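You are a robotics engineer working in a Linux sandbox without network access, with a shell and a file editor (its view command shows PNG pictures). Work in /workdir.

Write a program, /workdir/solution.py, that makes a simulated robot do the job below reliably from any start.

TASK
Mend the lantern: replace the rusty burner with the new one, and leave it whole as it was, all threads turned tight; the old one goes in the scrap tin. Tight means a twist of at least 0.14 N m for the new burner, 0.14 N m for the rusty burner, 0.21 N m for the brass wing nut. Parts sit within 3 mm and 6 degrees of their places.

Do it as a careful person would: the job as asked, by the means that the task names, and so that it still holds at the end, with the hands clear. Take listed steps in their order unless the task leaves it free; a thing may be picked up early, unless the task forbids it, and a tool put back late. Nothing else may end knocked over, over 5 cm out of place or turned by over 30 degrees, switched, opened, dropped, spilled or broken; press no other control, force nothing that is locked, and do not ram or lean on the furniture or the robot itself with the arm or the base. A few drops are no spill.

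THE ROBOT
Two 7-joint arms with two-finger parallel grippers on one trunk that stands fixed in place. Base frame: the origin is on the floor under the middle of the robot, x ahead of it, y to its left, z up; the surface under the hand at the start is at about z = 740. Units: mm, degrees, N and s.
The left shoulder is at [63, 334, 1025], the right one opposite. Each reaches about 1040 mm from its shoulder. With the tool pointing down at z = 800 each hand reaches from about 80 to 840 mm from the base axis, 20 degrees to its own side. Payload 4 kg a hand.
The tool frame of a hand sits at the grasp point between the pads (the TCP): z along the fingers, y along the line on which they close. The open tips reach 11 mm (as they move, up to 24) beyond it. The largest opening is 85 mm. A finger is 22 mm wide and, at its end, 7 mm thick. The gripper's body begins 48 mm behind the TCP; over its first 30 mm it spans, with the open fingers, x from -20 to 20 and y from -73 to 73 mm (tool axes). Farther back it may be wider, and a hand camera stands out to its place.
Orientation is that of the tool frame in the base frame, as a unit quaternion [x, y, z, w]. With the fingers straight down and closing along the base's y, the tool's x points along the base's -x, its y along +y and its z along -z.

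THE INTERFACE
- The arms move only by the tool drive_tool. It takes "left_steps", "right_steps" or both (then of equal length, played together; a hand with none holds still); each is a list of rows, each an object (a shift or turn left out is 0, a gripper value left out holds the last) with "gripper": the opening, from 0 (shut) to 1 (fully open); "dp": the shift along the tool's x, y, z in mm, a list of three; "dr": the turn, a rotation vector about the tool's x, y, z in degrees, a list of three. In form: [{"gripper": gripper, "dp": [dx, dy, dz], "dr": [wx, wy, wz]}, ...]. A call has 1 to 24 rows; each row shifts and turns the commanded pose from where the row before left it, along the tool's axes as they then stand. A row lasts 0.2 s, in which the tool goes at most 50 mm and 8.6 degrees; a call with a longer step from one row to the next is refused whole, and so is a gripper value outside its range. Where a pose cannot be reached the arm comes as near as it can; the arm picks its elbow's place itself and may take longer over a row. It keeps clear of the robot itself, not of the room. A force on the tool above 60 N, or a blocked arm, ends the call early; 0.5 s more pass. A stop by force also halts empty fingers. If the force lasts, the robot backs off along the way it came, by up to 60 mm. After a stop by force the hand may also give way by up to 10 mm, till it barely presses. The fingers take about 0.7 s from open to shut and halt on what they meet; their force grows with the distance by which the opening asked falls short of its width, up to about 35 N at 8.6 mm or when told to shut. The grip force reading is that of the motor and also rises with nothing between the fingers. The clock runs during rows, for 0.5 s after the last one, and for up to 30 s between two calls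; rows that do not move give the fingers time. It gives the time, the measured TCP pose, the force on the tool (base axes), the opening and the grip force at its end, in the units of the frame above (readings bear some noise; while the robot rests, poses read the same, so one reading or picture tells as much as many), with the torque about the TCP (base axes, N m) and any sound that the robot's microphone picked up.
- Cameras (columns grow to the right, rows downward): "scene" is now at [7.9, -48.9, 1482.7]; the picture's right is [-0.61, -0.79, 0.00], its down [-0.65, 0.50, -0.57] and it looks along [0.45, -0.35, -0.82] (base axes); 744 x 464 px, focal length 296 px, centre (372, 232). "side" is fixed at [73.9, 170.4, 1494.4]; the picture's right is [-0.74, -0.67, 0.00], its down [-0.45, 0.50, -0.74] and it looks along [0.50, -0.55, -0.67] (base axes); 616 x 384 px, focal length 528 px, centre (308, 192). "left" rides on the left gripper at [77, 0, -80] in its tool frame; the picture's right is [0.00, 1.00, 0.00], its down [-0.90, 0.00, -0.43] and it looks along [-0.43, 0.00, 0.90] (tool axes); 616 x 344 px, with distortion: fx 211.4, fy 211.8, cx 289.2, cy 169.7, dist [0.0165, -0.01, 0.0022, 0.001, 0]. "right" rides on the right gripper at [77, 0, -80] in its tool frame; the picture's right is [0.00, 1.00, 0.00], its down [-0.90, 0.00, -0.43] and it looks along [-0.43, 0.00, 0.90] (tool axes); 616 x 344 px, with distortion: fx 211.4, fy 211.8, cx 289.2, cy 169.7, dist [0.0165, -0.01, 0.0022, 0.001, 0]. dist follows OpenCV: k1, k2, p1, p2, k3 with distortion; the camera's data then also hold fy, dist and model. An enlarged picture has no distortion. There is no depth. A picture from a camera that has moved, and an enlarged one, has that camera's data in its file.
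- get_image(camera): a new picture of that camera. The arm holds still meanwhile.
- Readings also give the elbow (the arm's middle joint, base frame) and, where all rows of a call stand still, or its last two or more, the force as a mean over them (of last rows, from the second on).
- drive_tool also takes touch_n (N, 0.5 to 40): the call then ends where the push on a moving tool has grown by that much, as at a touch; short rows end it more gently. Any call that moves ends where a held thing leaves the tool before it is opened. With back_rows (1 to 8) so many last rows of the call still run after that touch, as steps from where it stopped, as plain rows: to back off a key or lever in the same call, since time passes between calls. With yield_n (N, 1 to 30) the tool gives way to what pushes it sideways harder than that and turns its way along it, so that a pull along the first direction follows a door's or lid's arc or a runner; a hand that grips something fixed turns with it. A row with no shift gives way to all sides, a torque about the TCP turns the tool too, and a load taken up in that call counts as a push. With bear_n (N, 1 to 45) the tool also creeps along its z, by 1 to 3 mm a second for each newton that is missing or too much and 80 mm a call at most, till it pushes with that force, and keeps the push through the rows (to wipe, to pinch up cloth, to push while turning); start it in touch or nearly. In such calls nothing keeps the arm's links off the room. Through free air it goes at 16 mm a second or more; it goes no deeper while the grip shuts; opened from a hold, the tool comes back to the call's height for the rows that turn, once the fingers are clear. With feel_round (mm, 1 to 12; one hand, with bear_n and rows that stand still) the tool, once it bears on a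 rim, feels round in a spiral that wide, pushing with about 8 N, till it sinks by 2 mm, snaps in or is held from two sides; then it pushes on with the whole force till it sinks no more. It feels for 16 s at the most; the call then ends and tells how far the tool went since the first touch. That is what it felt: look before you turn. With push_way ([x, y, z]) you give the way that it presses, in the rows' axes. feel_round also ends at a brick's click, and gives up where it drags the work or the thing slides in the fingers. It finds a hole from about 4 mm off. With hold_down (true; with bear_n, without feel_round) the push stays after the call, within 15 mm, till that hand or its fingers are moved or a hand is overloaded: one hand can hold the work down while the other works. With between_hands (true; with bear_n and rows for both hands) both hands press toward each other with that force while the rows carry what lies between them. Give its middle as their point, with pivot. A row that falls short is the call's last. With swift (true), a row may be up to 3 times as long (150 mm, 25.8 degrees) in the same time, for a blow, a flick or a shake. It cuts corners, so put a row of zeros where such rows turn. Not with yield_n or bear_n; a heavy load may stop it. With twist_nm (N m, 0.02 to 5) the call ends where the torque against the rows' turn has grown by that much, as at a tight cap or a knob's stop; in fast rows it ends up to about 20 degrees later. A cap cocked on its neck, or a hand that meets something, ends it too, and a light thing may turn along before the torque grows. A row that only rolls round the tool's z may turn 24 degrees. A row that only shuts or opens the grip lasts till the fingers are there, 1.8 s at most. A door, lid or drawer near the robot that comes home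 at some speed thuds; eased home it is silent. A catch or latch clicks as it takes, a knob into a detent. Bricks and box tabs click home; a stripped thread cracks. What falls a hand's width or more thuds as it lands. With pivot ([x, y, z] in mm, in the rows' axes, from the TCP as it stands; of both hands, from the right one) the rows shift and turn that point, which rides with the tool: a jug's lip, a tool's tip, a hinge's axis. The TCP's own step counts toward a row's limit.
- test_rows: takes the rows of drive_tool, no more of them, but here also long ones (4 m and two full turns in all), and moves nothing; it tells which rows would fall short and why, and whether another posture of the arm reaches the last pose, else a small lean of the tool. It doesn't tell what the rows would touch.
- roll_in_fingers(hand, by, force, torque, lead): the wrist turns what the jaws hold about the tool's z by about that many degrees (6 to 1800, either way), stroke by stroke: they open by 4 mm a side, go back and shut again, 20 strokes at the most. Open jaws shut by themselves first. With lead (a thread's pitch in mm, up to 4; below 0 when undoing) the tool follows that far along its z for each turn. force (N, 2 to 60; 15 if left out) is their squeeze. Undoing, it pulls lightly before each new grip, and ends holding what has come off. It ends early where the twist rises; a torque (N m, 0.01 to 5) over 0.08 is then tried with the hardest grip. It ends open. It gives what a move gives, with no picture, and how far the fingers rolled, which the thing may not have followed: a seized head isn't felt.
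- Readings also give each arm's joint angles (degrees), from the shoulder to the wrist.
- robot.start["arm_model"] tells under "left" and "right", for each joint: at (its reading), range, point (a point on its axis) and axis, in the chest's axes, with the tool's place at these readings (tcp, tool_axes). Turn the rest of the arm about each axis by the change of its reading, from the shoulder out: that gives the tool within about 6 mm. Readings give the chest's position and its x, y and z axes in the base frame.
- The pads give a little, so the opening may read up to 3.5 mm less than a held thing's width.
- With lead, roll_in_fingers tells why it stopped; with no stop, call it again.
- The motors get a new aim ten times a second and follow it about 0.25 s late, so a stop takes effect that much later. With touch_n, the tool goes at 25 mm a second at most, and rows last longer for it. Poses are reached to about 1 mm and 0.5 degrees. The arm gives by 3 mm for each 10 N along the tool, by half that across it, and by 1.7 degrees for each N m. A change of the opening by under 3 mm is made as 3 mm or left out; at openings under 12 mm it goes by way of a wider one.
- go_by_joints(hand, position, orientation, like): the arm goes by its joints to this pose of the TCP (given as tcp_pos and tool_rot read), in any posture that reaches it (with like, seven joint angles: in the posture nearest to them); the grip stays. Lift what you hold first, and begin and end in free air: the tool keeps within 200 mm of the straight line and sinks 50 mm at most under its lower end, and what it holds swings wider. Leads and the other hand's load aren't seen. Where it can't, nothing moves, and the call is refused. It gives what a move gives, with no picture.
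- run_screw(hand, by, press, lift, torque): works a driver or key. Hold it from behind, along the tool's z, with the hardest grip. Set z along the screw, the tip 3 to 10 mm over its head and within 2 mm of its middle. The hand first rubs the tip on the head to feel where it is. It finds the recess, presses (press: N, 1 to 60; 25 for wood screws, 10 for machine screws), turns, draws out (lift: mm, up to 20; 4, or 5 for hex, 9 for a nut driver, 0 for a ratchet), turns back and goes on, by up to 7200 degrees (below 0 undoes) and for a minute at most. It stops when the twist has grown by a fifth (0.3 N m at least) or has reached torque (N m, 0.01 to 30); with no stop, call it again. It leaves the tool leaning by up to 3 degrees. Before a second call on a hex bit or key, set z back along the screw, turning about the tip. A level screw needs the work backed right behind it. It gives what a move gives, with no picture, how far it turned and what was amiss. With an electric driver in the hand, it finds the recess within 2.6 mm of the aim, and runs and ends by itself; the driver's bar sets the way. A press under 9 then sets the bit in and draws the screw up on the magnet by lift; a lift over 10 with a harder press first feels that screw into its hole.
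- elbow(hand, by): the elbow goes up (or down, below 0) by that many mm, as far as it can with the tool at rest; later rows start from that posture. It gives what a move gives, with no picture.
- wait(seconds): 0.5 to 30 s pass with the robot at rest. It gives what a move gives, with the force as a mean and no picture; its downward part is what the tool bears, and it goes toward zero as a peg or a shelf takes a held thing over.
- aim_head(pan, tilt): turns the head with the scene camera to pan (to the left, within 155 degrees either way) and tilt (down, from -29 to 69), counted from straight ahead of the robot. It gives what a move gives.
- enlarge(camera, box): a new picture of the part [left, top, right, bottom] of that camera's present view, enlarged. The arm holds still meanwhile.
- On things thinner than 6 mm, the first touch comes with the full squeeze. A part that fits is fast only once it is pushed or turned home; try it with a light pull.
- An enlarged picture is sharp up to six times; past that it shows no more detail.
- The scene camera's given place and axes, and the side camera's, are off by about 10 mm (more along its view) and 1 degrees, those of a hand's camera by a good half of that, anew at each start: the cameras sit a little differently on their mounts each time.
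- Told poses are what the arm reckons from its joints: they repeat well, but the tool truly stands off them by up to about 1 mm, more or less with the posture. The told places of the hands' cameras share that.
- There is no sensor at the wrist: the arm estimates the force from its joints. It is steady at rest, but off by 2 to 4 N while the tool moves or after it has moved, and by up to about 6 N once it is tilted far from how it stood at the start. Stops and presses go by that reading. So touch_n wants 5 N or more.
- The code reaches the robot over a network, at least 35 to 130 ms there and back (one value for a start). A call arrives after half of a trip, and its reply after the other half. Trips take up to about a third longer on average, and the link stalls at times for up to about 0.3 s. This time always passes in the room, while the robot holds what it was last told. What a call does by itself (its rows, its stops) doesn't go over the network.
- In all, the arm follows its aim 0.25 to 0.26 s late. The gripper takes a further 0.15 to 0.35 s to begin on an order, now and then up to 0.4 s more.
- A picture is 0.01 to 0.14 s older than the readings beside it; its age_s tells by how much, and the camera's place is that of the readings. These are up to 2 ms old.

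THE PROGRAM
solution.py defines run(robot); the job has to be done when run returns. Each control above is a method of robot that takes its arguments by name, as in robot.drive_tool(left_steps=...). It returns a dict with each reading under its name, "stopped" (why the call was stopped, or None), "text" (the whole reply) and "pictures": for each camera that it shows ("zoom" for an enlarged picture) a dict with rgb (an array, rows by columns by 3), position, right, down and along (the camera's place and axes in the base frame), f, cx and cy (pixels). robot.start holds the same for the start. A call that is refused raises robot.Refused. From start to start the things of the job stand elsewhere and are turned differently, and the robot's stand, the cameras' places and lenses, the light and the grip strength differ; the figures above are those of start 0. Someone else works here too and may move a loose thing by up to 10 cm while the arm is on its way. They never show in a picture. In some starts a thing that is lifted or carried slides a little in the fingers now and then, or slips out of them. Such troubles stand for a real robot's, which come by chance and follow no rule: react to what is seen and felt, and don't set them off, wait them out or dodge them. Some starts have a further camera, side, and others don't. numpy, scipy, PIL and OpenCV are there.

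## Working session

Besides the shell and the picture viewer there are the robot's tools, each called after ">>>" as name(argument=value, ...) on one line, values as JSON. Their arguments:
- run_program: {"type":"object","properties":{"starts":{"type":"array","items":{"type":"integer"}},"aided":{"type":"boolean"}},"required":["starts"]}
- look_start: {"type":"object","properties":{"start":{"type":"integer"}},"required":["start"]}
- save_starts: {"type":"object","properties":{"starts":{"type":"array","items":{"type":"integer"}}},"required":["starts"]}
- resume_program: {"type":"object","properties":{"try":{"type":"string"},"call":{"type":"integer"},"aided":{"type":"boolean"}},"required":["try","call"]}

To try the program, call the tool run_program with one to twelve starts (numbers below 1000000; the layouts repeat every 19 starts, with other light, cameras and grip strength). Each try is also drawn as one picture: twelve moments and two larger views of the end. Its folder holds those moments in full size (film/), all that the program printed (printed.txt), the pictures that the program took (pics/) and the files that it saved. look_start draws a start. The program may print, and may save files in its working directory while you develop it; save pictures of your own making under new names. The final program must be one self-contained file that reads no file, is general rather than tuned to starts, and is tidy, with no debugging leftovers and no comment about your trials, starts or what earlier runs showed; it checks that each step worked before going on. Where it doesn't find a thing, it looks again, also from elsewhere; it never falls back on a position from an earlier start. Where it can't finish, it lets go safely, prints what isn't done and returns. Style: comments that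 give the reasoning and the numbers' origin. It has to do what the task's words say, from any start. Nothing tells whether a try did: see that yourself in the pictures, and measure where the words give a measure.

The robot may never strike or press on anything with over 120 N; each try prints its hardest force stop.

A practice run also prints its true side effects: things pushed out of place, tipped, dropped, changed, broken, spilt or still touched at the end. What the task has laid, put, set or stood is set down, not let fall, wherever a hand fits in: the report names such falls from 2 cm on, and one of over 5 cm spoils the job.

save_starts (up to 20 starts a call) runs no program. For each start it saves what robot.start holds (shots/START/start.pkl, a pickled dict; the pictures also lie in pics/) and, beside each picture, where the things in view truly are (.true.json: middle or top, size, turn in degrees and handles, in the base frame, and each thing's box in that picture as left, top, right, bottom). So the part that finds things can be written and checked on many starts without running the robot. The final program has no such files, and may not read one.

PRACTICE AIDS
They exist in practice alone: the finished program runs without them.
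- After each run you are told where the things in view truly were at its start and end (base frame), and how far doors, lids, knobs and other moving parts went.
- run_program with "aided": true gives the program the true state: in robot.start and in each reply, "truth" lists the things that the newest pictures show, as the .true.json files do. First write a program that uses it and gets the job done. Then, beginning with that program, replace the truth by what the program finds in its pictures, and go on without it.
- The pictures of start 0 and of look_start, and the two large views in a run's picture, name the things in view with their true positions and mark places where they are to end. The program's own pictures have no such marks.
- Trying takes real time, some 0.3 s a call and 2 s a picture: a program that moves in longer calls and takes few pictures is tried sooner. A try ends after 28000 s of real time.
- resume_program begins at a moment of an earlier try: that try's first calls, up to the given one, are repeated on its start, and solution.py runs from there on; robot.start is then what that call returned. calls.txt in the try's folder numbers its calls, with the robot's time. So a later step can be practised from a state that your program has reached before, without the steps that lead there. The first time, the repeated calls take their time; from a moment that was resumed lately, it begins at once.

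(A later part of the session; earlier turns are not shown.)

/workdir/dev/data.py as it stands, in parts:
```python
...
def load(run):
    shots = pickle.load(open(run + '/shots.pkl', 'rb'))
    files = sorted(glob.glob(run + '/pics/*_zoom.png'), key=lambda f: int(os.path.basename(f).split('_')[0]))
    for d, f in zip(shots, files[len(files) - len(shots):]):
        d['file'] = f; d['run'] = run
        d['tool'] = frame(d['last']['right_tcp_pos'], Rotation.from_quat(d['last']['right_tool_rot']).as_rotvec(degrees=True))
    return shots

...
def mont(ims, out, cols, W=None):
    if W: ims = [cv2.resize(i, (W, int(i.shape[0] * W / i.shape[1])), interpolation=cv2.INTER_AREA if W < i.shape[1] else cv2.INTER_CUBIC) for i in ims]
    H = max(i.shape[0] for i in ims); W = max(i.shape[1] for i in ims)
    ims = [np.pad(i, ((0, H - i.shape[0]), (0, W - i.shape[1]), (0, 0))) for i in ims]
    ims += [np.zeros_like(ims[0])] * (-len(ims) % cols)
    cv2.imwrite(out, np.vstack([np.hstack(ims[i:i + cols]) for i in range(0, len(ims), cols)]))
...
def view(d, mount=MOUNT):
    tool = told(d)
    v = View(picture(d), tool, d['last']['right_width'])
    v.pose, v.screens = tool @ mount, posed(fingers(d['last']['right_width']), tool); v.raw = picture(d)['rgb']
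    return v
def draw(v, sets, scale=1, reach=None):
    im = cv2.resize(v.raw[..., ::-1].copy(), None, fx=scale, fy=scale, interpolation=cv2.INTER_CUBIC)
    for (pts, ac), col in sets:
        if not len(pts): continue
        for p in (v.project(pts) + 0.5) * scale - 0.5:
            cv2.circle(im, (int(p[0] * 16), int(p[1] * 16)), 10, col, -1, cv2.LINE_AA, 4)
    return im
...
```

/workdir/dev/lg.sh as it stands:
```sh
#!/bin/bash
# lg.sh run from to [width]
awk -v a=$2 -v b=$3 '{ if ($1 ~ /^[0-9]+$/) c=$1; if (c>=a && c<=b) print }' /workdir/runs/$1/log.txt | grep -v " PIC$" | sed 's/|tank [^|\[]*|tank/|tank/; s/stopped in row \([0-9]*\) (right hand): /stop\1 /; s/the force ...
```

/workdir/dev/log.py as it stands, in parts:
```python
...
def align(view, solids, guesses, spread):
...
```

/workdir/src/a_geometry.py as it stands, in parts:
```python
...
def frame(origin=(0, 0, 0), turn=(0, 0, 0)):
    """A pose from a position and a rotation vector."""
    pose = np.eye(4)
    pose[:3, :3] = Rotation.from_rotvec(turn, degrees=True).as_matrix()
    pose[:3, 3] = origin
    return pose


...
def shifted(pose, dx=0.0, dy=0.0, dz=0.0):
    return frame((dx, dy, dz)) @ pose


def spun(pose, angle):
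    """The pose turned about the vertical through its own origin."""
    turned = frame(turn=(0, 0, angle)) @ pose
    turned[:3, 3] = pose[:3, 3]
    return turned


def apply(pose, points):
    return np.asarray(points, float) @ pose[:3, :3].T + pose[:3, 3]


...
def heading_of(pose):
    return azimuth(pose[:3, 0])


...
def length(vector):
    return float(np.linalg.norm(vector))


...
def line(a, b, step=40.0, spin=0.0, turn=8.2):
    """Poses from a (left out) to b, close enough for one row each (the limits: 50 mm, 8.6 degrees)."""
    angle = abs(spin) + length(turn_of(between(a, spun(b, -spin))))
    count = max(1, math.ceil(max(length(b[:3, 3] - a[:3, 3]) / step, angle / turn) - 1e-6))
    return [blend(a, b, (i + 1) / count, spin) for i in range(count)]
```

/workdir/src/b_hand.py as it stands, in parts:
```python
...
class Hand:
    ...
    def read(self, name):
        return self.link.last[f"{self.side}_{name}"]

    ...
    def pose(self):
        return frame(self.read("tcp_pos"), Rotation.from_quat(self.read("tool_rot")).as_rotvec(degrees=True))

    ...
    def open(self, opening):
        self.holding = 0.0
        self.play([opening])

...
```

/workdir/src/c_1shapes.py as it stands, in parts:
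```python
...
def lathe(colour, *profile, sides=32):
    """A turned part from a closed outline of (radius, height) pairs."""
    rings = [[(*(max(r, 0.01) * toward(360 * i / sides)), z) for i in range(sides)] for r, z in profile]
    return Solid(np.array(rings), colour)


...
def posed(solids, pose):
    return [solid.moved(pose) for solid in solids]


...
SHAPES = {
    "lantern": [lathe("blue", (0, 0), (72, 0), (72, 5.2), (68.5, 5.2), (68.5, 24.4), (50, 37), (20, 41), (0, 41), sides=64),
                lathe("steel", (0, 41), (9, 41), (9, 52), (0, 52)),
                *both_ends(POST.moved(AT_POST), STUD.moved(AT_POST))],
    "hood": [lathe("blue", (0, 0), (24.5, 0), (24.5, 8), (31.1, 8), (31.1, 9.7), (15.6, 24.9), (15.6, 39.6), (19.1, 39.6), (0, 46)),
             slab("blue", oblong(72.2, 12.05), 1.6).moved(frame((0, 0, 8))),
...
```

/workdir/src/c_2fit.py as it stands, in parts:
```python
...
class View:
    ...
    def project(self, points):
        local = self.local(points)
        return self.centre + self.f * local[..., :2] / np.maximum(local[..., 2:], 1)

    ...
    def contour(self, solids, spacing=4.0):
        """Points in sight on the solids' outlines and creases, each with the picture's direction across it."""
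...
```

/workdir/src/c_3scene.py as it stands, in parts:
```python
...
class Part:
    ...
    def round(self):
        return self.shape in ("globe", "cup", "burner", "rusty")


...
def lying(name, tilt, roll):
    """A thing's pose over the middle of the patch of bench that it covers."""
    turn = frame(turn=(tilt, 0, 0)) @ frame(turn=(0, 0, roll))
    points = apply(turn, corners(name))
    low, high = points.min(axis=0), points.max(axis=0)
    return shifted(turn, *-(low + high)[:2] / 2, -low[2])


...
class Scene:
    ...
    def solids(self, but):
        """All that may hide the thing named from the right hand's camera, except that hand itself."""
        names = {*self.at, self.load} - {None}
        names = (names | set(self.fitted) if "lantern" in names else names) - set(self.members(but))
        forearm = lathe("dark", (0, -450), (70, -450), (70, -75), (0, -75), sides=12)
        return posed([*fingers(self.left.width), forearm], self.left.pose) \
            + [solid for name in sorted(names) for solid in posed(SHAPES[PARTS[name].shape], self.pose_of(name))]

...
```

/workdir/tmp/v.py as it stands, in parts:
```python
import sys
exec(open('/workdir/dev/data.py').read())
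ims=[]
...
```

```bash
cd /workdir; python - <<'E'
import re
s=open('dev/data.py').read()
s=s.replace("files = sorted(glob.glob(run + '/pics/*_zoom.png'))","files = sorted(glob.glob(run + '/pics/*_zoom.png'), key=lambda f: int(os.path.basename(f).split('_')[0]))")
open('dev/data.py','w').write(s)
E
cat > tmp/g.py <<'E'
exec(open('/workdir/dev/data.py').read())
ims=[]
for run in ('050_start53','050_start52'):
    for d in load('runs/'+run):
        if d['fits'] and d['fits'][0][0]=='globe' and ('at_rest' in d['where'] or 'turn_over' in d['where']):
            t=[t for t in d['truth'] if 'globe' in t['name'] and 'glass' in t['name']]
            if not t or t[0]['tilt']<45: continue
            name,pose,r,*_=d['fits'][-1]
            v=view(d,d['mount'])
            out=[]
            for rest in ((96,0),(90,0)):
                for flip in (0,180):
                    sol=posed(SHAPES['globe'],lying('globe',*rest))
                    p,rr=align(v,sol,[spun(pose,flip+a) for a in (-10,0,10)],(3,3,0,0,0,3))
                    out.append('%.2f'%rr)
            print(run,d['call'],d['where'][-20:],'%.2f'%r,out,t[0]['centre'],t[0]['yaw'],t[0]['tilt'],'h %.0f'%heading_of(pose))
            if len(ims)<6 and d['call']%2==0:
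                ims.append(draw(v,[(v.contour(posed(SHAPES['globe'],pose@lying('globe',96,0)),6),(0,0,255))]))
mont(ims,'tmp/a.png',3,520)
E
python tmp/g.py
```

```text
050_start53 186 ch/sightings/at_rest 0.26 ['0.26', '0.24', '0.28', '0.30'] [555.0, -319.0, 768.0] 18.0 90 h -160
050_start53 188 ch/sightings/at_rest 0.17 ['0.16', '0.16', '0.17', '0.18'] [555.0, -319.0, 768.0] 18.0 90 h 179
050_start53 190 ch/sightings/at_rest 0.19 ['0.16', '0.15', '0.18', '0.14'] [555.0, -319.0, 768.0] 18.0 90 h 60
050_start53 212 ch/sightings/at_rest 0.24 ['0.25', '0.24', '0.24', '0.26'] [555.0, -319.0, 768.0] 18.0 90 h -160
050_start53 242 ch/sightings/at_rest 0.30 ['0.30', '0.23', '0.32', '0.29'] [573.0, -330.0, 767.0] 87.0 90 h 88
050_start53 244 earch/tend/turn_over 0.21 ['0.22', '0.19', '0.26', '0.25'] [573.0, -330.0, 767.0] 87.0 90 h 88
050_start53 250 ch/sightings/at_rest 0.30 ['0.29', '0.22', '0.31', '0.28'] [573.0, -330.0, 767.0] 87.0 90 h 88
050_start53 252 earch/tend/turn_over 0.21 ['0.21', '0.19', '0.26', '0.24'] [573.0, -330.0, 767.0] 87.0 90 h 88
050_start53 257 ch/sightings/at_rest 0.30 ['0.30', '0.23', '0.32', '0.29'] [573.0, -330.0, 767.0] 87.0 90 h 88
050_start53 259 earch/tend/turn_over 0.21 ['0.21', '0.19', '0.26', '0.25'] [573.0, -330.0, 767.0] 87.0 90 h 87
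050_start53 264 ch/sightings/at_rest 0.29 ['0.29', '0.23', '0.31', '0.29'] [573.0, -330.0, 767.0] 87.0 90 h 89
050_start53 266 earch/tend/turn_over 0.21 ['0.22', '0.19', '0.26', '0.25'] [573.0, -330.0, 767.0] 87.0 90 h 88
050_start53 271 ch/sightings/at_rest 0.29 ['0.29', '0.22', '0.31', '0.29'] [573.0, -330.0, 767.0] 87.0 90 h 88
050_start53 274 ch/sightings/at_rest 0.16 ['0.17', '0.15', '0.15', '0.16'] [573.0, -330.0, 767.0] 87.0 90 h -159
050_start53 276 ch/sightings/at_rest 0.16 ['0.16', '0.14', '0.16', '0.14'] [573.0, -330.0, 767.0] 87.0 90 h -21
050_start53 292 ch/sightings/at_rest 0.30 ['0.29', '0.22', '0.32', '0.28'] [573.0, -330.0, 767.0] 87.0 90 h 88
050_start53 294 earch/tend/turn_over 0.21 ['0.21', '0.19', '0.27', '0.24'] [573.0, -330.0, 767.0] 87.0 90 h 87
050_start53 299 ch/sightings/at_rest 0.29 ['0.30', '0.23', '0.32', '0.30'] [573.0, -330.0, 767.0] 87.0 90 h 88
050_start53 301 earch/tend/turn_over 0.22 ['0.22', '0.19', '0.27', '0.24'] [573.0, -330.0, 767.0] 87.0 90 h 88
050_start53 306 ch/sightings/at_rest 0.26 ['0.27', '0.22', '0.32', '0.29'] [573.0, -330.0, 767.0] 87.0 90 h 89
050_start53 308 ch/sightings/at_rest 0.16 ['0.19', '0.16', '0.17', '0.16'] [573.0, -330.0, 767.0] 87.0 90 h 180
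050_start53 310 ch/sightings/at_rest 0.16 ['0.15', '0.14', '0.16', '0.15'] [573.0, -330.0, 767.0] 87.0 90 h -21
050_start53 325 ch/sightings/at_rest 0.29 ['0.29', '0.22', '0.30', '0.29'] [573.0, -330.0, 767.0] 87.0 90 h 88
050_start53 327 earch/tend/turn_over 0.21 ['0.21', '0.19', '0.26', '0.25'] [573.0, -330.0, 767.0] 87.0 90 h 88
050_start52 412 ch/sightings/at_rest 0.24 ['0.24', '0.20', '0.28', '0.26'] [462.0, -305.0, 768.0] -25.0 90 h -29
050_start52 420 ch/sightings/at_rest 0.21 ['0.20', '0.18', '0.19', '0.18'] [462.0, -305.0, 768.0] -25.0 90 h -80
050_start52 443 ch/sightings/at_rest 0.25 ['0.26', '0.21', '0.29', '0.27'] [462.0, -305.0, 768.0] -25.0 90 h -29
050_start52 475 ch/sightings/at_rest 0.20 ['0.21', '0.23', '0.30', '0.27'] [478.0, -307.0, 768.0] -24.0 90 h -22
050_start52 477 ch/sightings/at_rest 0.19 ['0.20', '0.18', '0.17', '0.17'] [478.0, -307.0, 768.0] -24.0 90 h 71
050_start52 507 ch/sightings/at_rest 0.26 ['0.28', '0.21', '0.30', '0.22'] [504.0, -315.0, 767.0] -22.0 90 h -22
050_start52 510 ch/sightings/at_rest 0.13 ['0.12', '0.09', '0.14', '0.15'] [504.0, -315.0, 767.0] -22.0 90 h 9
050_start52 513 ch/sightings/at_rest 0.22 ['0.20', '0.18', '0.20', '0.19'] [504.0, -315.0, 767.0] -22.0 90 h 109
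050_start52 528 ch/sightings/at_rest 0.23 ['0.26', '0.21', '0.29', '0.24'] [504.0, -315.0, 767.0] -22.0 90 h -28
050_start52 552 ch/sightings/at_rest 0.27 ['0.28', '0.23', '0.30', '0.26'] [495.0, -328.0, 768.0] -34.0 90 h -38
050_start52 560 ch/sightings/at_rest 0.08 ['0.11', '0.11', '0.10', '0.16'] [495.0, -328.0, 768.0] -34.0 90 h 20
050_start52 574 ch/sightings/at_rest 0.30 ['0.31', '0.23', '0.31', '0.26'] [495.0, -328.0, 768.0] -34.0 90 h -38
050_start52 576 earch/tend/turn_over 0.19 ['0.19', '0.21', '0.25', '0.21'] [495.0, -328.0, 768.0] -34.0 90 h -38
050_start52 581 ch/sightings/at_rest 0.30 ['0.31', '0.20', '0.31', '0.26'] [495.0, -328.0, 768.0] -34.0 90 h -37
050_start52 583 earch/tend/turn_over 0.18 ['0.18', '0.20', '0.25', '0.20'] [495.0, -328.0, 768.0] -34.0 90 h -38
050_start52 588 ch/sightings/at_rest 0.31 ['0.31', '0.23', '0.31', '0.27'] [495.0, -328.0, 768.0] -34.0 90 h -37
050_start52 590 earch/tend/turn_over 0.18 ['0.18', '0.21', '0.25', '0.21'] [495.0, -328.0, 768.0] -34.0 90 h -38
050_start52 595 ch/sightings/at_rest 0.30 ['0.31', '0.22', '0.31', '0.27'] [495.0, -328.0, 768.0] -34.0 90 h -37
050_start52 597 earch/tend/turn_over 0.18 ['0.18', '0.20', '0.25', '0.20'] [495.0, -328.0, 768.0] -34.0 90 h -38
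050_start52 602 ch/sightings/at_rest 0.31 ['0.32', '0.23', '0.31', '0.27'] [495.0, -328.0, 768.0] -34.0 90 h -37
050_start52 604 earch/tend/turn_over 0.19 ['0.18', '0.21', '0.25', '0.20'] [495.0, -328.0, 768.0] -34.0 90 h -37
050_start52 609 ch/sightings/at_rest 0.31 ['0.31', '0.22', '0.30', '0.26'] [495.0, -328.0, 768.0] -34.0 90 h -37
050_start52 611 earch/tend/turn_over 0.19 ['0.19', '0.21', '0.25', '0.20'] [495.0, -328.0, 768.0] -34.0 90 h -37
```

```bash
cd /workdir; dev/lg.sh 050_start55 186 196 200; dev/lg.sh 050_start52 410 416 200
```

```text
187 t449 tend/fetch/look_round R4 [599.2 -114.5 999.9] b154 F[0 -1 -0] Tz0.04 w85.0 J-82,60,100,101 e-365,1245 L2 |hood 542 -142 913 y-14 t0 |tank 541 -142 820 y-14 t0 
188 t451 fetch/look_round/travel R3 [615.6 -161.7 1000.2] b154 F[-0 -0 -1] Tz-0.06 w85.0 J-82,60,100,106 e-395,1246 L2 |nut 591 -165 896 y106 t0 |tank 541 -142 820 y-14 t0 
190 t454 fetch/look_round/lift_elbow Relbow [615.6 -161.8 1000.0] b154 F[-0 -1 -1] Tz0.00 w85.0 J-24,16,84,128 e-307,1340 L2 |nut 591 -165 896 y106 t0 |tank 541 -142 820 y-14 t0 
191 t458 tend/fetch/travel R24 [639.8 -172.4 1002.1] b45 F[1 -1 -1] Tz-0.04 w62.3 J20,-8,118,32 e-200,1223 L2 |nut 591 -165 896 y106 t0 |tank 541 -142 820 y-14 t0 
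192 t460 tend/fetch/travel R7 [638.8 -172.9 1001.7] b44 F[-0 -1 -1] Tz0.01 w62.3 J10,0,118,30 e-208,1225 L2 |nut 591 -165 896 y106 t0 |tank 541 -142 820 y-14 t0 
193 t461 fetch/travel/arrive R12 [638.7 -173.8 993.6] b41 F[1 -0 -1] Tz-0.08 w62.3 J9,-1,118,27 e-211,1219 L3 |nut 591 -165 896 y106 t0 |tank 541 -142 820 y-14 t0 
194 t461 fetch/travel/arrive R11 [637.6 -173.8 986.0] b38 F[1 -1 0] Tz0.04 w62.3 J9,-1,117,24 e-213,1222 L2 |nut 591 -165 896 y106 t0 |tank 541 -142 820 y-14 t0 
195 t462 fetch/travel/arrive R11 [637.7 -174.4 977.1] b35 F[2 -1 0] Tz-0.02 w62.3 J9,-2,117,20 e-216,1214 L3 |nut 591 -165 896 y106 t0 |tank 541 -142 820 y-14 t0 
   # TROUBLE fetch/travel/arrive: ('the right hand does not get to its place',)
196 t463 search/sightings/rise_to R5 [634.7 -176.8 987.7] b35 F[2 -0 0] Tz0.02 w62.3 J9,-2,118,20 e-218,1219 L3 |nut 591 -165 896 y106 t0 |tank 541 -142 820 y-14 t0 
411 t848 search/sightings/travel R5 [466.2 -300.5 867.9] b-15 F[1 -2 0] Tz-0.21 w85.1 J-3,2,45,-20 e-331,1401 L32 |globe 462 -305 768 y-25 t90 |tank 542 -142 820 y-15 t0 
   # fit sightings/at_rest globe r0.11 at [468.5 -291.6 740.0] d[2.5 8.4 0.0 | -0.0 -0.0 0.0] err 6.5 13.4 h25.0 (t90 z731)
   # fit sightings/at_rest globe r0.24 at [463.6 -303.3 740.0] d[2.4 3.3 -0.0 | 0.0 0.0 150.6] err 1.6 1.7 h-4.4 (t90 z731)
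413 t853 search/sightings/travel R23 [560.2 194.5 1038.8] b11 F[-1 -1 -1] Tz0.13 w85.1 J-5,18,81,-43 e-81,1292 L32 |bracket 585 342 802 y-90 t0 |tank 542 -142 820 y-15 t0 
414 t854 sightings/travel/arrive R12 [561.0 194.6 1039.5] b11 F[0 -1 -1] Tz0.12 w85.1 J-5,18,81,-43 e-81,1292 L32 |bracket 585 342 802 y-90 t0 |tank 542 -142 820 y-15 t0 
415 t855 sightings/travel/arrive R12 [561.0 194.5 1039.6] b11 F[0 -1 -1] Tz0.13 w85.1 J-5,18,81,-43 e-81,1292 L32 |bracket 585 342 802 y-90 t0 |tank 542 -142 820 y-15 t0 
416 t856 sightings/travel/arrive R12 [561.0 194.5 1039.6] b11 F[0 -1 -1] Tz0.13 w85.1 J-5,18,81,-43 e-81,1292 L32 |bracket 585 342 802 y-90 t0 |tank 542 -142 820 y-15 t0 
   # TROUBLE sightings/travel/arrive: ('the right hand does not get to its place',)
```

View /workdir/tmp/a.png

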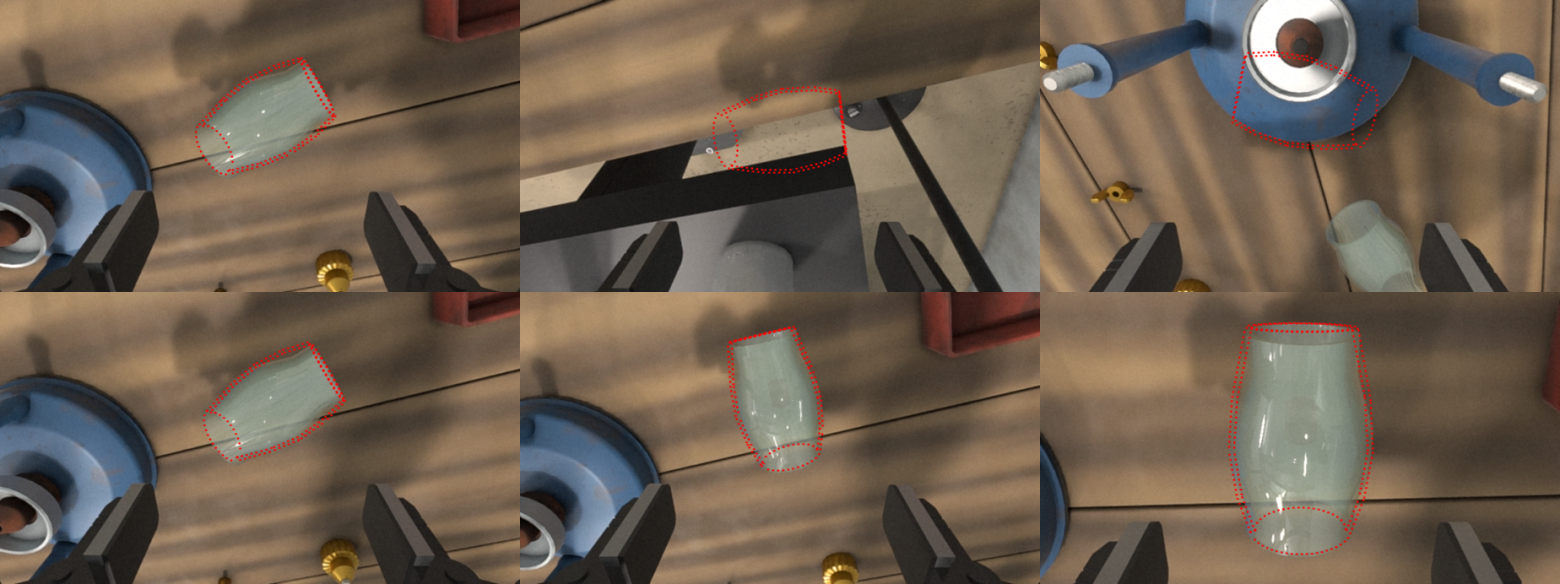

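```bash
cd /workdir; cat > tmp/g2.py <<'E'
exec(open('/workdir/dev/data.py').read())
ims=[]
for run,calls in (('050_start53',(244,242,186)),('050_start52',(576,574,443))):
    for d in load('runs/'+run):
        if d['call'] in calls:
            t=[t for t in d['truth'] if 'glass' in t['name']][0]
            name,pose,r,*_=d['fits'][-1]
            v=view(d,d['mount'])
            p,rr=align(v,posed(SHAPES['globe'],lying('globe',90,0)),[spun(pose,a) for a in (-10,0,10)],(3,3,0,0,0,3))
            G=p@lying('globe',90,0)
            G[2,3]=t['centre'][2]
            # unwrap: for each z and r, the silhouette point's pixel
            eye=apply(np.linalg.inv(G),v.pose[:3,3])
            zs=np.arange(-8,90,0.2); rs=np.arange(-34,34,0.2)
            Z,R=np.meshgrid(zs,rs)
            D=np.hypot(*eye[:2]); a0=np.arctan2(eye[1],eye[0])
            ang=a0+np.sign(R)*np.arccos(abs(R)/D)
            P=np.stack([abs(R)*np.cos(ang),abs(R)*np.sin(ang),Z],-1)
            px=v.project(apply(G,P)).astype(np.float32)
            im=cv2.remap(v.raw[...,::-1].copy(),px[...,0],px[...,1],cv2.INTER_CUBIC)
            tint=np.log((im[...,2]+6.)/(im[...,1]+6.))
            g=np.abs(np.gradient(cv2.GaussianBlur(tint,(0,0),2),axis=0))
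            out=[]
            for z in range(2,82,6):
                j=int((z+8)/0.2); col=g[:,j-3:j+4].mean(1)
                lo=rs[np.argmax(col*(rs<-16))]; hi=rs[np.argmax(col*(rs>16))]
                out.append('%d:%.1f'%(z,(hi-lo)/2))
            print(run,d['call'],t['size'],t['centre'],p[:2,3].round(1),' '.join(out))
            for z in (0,82): cv2.line(im,(int((z+8)/.2),0),(int((z+8)/.2),400),(0,0,255),1)
            ims.append(im)
mont(ims,'tmp/a.png',3,490)
E
python tmp/g2.py
```

```text
050_start53 186 [56.0, 56.0, 82.0] [555.0, -319.0, 768.0] [ 556.5 -318.5] 2:22.4 8:21.4 14:20.4 20:21.3 26:23.1 32:23.7 38:26.6 44:27.8 50:26.3 56:25.0 62:23.6 68:21.8 74:21.8 80:22.3
050_start53 242 [56.0, 56.0, 82.0] [573.0, -330.0, 767.0] [ 572.6 -329.8] 2:22.4 8:21.7 14:23.4 20:24.7 26:25.9 32:27.6 38:26.6 44:26.7 50:25.5 56:24.0 62:22.1 68:19.7 74:19.5 80:19.7
050_start53 244 [56.0, 56.0, 82.0] [573.0, -330.0, 767.0] [ 572.6 -329.8] 2:22.4 8:22.8 14:23.7 20:25.5 26:27.5 32:26.8 38:26.3 44:26.4 50:26.8 56:22.3 62:21.6 68:20.1 74:19.9 80:20.0
050_start52 443 [56.0, 56.0, 82.0] [462.0, -305.0, 768.0] [ 462.2 -305.2] 2:22.9 8:22.6 14:23.0 20:24.3 26:27.3 32:27.5 38:27.7 44:26.8 50:26.8 56:27.8 62:22.1 68:19.8 74:18.9 80:20.5
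050_start52 574 [56.0, 56.0, 82.0] [495.0, -328.0, 768.0] [ 495.6 -328.5] 2:27.1 8:24.1 14:23.3 20:24.0 26:25.5 32:29.5 38:29.3 44:26.9 50:26.5 56:24.3 62:22.5 68:20.6 74:19.9 80:20.3
050_start52 576 [56.0, 56.0, 82.0] [495.0, -328.0, 768.0] [ 495.8 -328.2] 2:23.1 8:21.5 14:29.9 20:26.6 26:27.8 32:29.3 38:27.2 44:26.8 50:26.3 56:24.2 62:21.9 68:21.0 74:20.6 80:20.5
```

View /workdir/tmp/a.png

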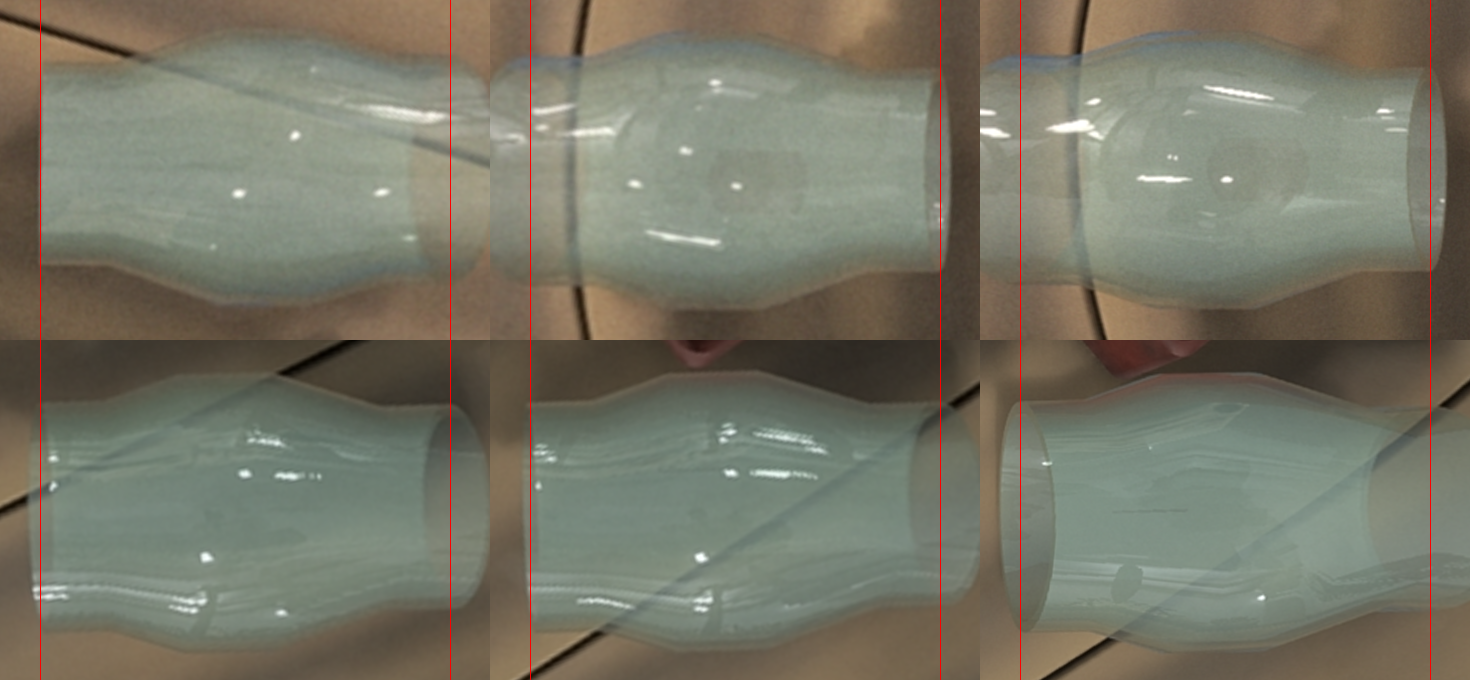

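```bash
cd /workdir; cat > tmp/g3.py <<'E'
exec(open('/workdir/dev/data.py').read())
import collections
outer=[(23,0),(23,10),(28,29),(28,46),(20.4,68),(20.4,81.9)]
VAR={'old':SHAPES['globe'],
 'shell':[lathe('glass',*outer,*[(r-2,z) for r,z in outer[::-1]])],
 'solid':[lathe('glass',(0,0),*outer,(0,81.9))],
 'skin':[lathe('glass',*outer,*[(r-0.05,z) for r,z in outer[::-1]])],
 'rims':[lathe('glass',(21,0),*outer,(18.3,81.9),(18.3,80),*[(r-0.05,z) for r,z in outer[-2:0:-1]],(21,2))],
}
res=collections.defaultdict(list)
class Sc(Scene):
    def __init__(s,d):
        s.at,s.fitted,s.load,s.in_hand,s.hold=d['at'],d['fitted'],d['load'],d['in_hand'],d['hold']
        class H: pass
        s.left,s.right=H(),H()
        for h,n in ((s.left,'left'),(s.right,'right')):
            h.pose=frame(d['last'][n+'_tcp_pos'],Rotation.from_quat(d['last'][n+'_tool_rot']).as_rotvec(degrees=True)); h.width=d['last'][n+'_width']
for run in sorted(glob.glob('runs/048_*')+glob.glob('runs/049_*')+glob.glob('runs/050_start5[23]')):
    for d in load(run):
        if not d['fits'] or d['fits'][0][0]!='globe' or not d['truth']: continue
        t=[t for t in d['truth'] if 'glass' in t['name']]
        if not t: continue
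        t=t[0]
        name,pose,r,w,guesses,spread=d['fits'][-1]
        v=view(d,d['mount']); v.screens=v.screens+Sc(d).solids('globe')
        kind=d['where'].split('/')[-1]
        if t['tilt']>45:
            if length(pose[:2,3]-t['centre'][:2])>8: kind='false'
            else: kind='lying'
        elif kind=='at_rest': continue
        for k,sol in VAR.items():
            if kind in('lying','false'):
                p,rr=align(v,posed(sol,lying('globe',90,0)),[spun(pose,a) for a in (-10,0,10)],(3,3,0,0,0,3))
                r2=align(v,posed(sol,lying('globe',90,0)),[spun(pose,a+180) for a in (-10,0,10)],(3,3,0,0,0,3))[1]
                if r2>rr: rr,r2=r2,rr
                c=p[:3,3]+(0,0,28)
            else:
                off=frame((0,0,-36 if kind=='in_hand' else 0))
                p,rr=align(v,posed(sol,off),guesses,spread)
                c=apply(p@off,(0,0,41))
                r2=align(v,posed(sol,off),[shifted(p,14,14)],(1,1,0,0,0,0))[1]
            res[kind,k].append((rr,r2,*(c-t['centre'])))
for k in sorted(res):
    a=np.array(res[k]); print(k,len(a),'r min %.2f med %.2f max %.2f | other med %.2f max %.2f | err'%(a[:,0].min(),np.median(a[:,0]),a[:,0].max(),np.median(a[:,1]),a[:,1].max()),a[:,2:].mean(0).round(2),a[:,2:].std(0).round(2))
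E
python tmp/g3.py
```

```text
('false', 'old') 11 r min 0.15 med 0.17 max 0.22 | other med 0.16 max 0.22 | err [-162.41   39.92    0.55] [193.34 276.09   0.5 ]
('false', 'rims') 11 r min 0.15 med 0.19 max 0.38 | other med 0.18 max 0.31 | err [-161.09   40.53    0.55] [193.58 275.89   0.5 ]
('false', 'shell') 11 r min 0.15 med 0.17 max 0.22 | other med 0.16 max 0.21 | err [-161.91   40.07    0.55] [193.24 275.81   0.5 ]
('false', 'skin') 11 r min 0.17 med 0.19 max 0.37 | other med 0.18 max 0.31 | err [-161.78   39.78    0.55] [192.91 276.73   0.5 ]
('false', 'solid') 11 r min 0.13 med 0.21 max 0.30 | other med 0.17 max 0.29 | err [-162.68   39.85    0.55] [193.39 276.26   0.5 ]
('in_hand', 'old') 36 r min 0.30 med 0.35 max 0.40 | other med 0.10 max 0.16 | err [-0.26  0.07 -0.46] [0.52 0.54 0.43]
('in_hand', 'rims') 36 r min 0.41 med 0.45 max 0.50 | other med 0.11 max 0.19 | err [-0.05 -0.04 -0.24] [0.47 0.55 0.37]
('in_hand', 'shell') 36 r min 0.36 med 0.40 max 0.44 | other med 0.11 max 0.17 | err [-0.12  0.   -0.34] [0.47 0.55 0.36]
('in_hand', 'skin') 36 r min 0.41 med 0.46 max 0.49 | other med 0.12 max 0.21 | err [ 0.03 -0.09 -0.15] [0.47 0.55 0.38]
('in_hand', 'solid') 36 r min 0.32 med 0.37 max 0.40 | other med 0.14 max 0.20 | err [-0.05 -0.04 -0.28] [0.46 0.55 0.36]
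('lying', 'old') 36 r min 0.25 med 0.30 max 0.32 | other med 0.26 max 0.30 | err [ 0.21 -0.04  0.5 ] [0.69 0.47 0.5 ]
('lying', 'rims') 36 r min 0.25 med 0.37 max 0.43 | other med 0.23 max 0.30 | err [ 0.12 -0.07  0.5 ] [0.59 0.52 0.5 ]
('lying', 'shell') 36 r min 0.28 med 0.34 max 0.38 | other med 0.23 max 0.27 | err [ 0.1  -0.12  0.5 ] [0.58 0.48 0.5 ]
('lying', 'skin') 36 r min 0.29 med 0.40 max 0.45 | other med 0.24 max 0.31 | err [ 0.05 -0.12  0.5 ] [0.58 0.54 0.5 ]
('lying', 'solid') 36 r min 0.24 med 0.28 max 0.32 | other med 0.20 max 0.24 | err [ 0.05 -0.11  0.5 ] [0.59 0.55 0.5 ]
('on_bench', 'old') 37 r min 0.08 med 0.37 max 0.40 | other med 0.08 max 0.12 | err [-0.18 -0.82 -0.  ] [ 9.   14.64  0.  ]
('on_bench', 'rims') 37 r min 0.08 med 0.42 max 0.46 | other med 0.08 max 0.12 | err [-0.11 -0.92  0.  ] [ 9.03 14.57  0.  ]
('on_bench', 'shell') 37 r min 0.08 med 0.37 max 0.40 | other med 0.08 max 0.12 | err [-0.12 -0.94 -0.  ] [ 8.94 14.67  0.  ]
('on_bench', 'skin') 37 r min 0.09 med 0.42 max 0.45 | other med 0.09 max 0.13 | err [-0.06 -0.86  0.  ] [ 9.22 14.63  0.  ]
('on_bench', 'solid') 37 r min 0.08 med 0.38 max 0.42 | other med 0.09 max 0.13 | err [-0.11 -0.86  0.  ] [ 8.95 14.68  0.  ]
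('on_lantern', 'old') 45 r min 0.31 med 0.39 max 0.44 | other med 0.11 max 0.15 | err [ 0.04 -0.15 -0.  ] [0.46 0.43 0.  ]
('on_lantern', 'rims') 45 r min 0.38 med 0.46 max 0.49 | other med 0.11 max 0.15 | err [ 0.04 -0.17 -0.  ] [0.47 0.44 0.  ]
('on_lantern', 'shell') 45 r min 0.32 med 0.40 max 0.43 | other med 0.11 max 0.15 | err [ 0.03 -0.15 -0.  ] [0.46 0.44 0.  ]
('on_lantern', 'skin') 45 r min 0.36 med 0.46 max 0.50 | other med 0.11 max 0.15 | err [ 0.01 -0.18 -0.  ] [0.46 0.44 0.  ]
('on_lantern', 'solid') 45 r min 0.34 med 0.42 max 0.45 | other med 0.12 max 0.17 | err [ 0.03 -0.18 -0.  ] [0.46 0.44 0.  ]
```

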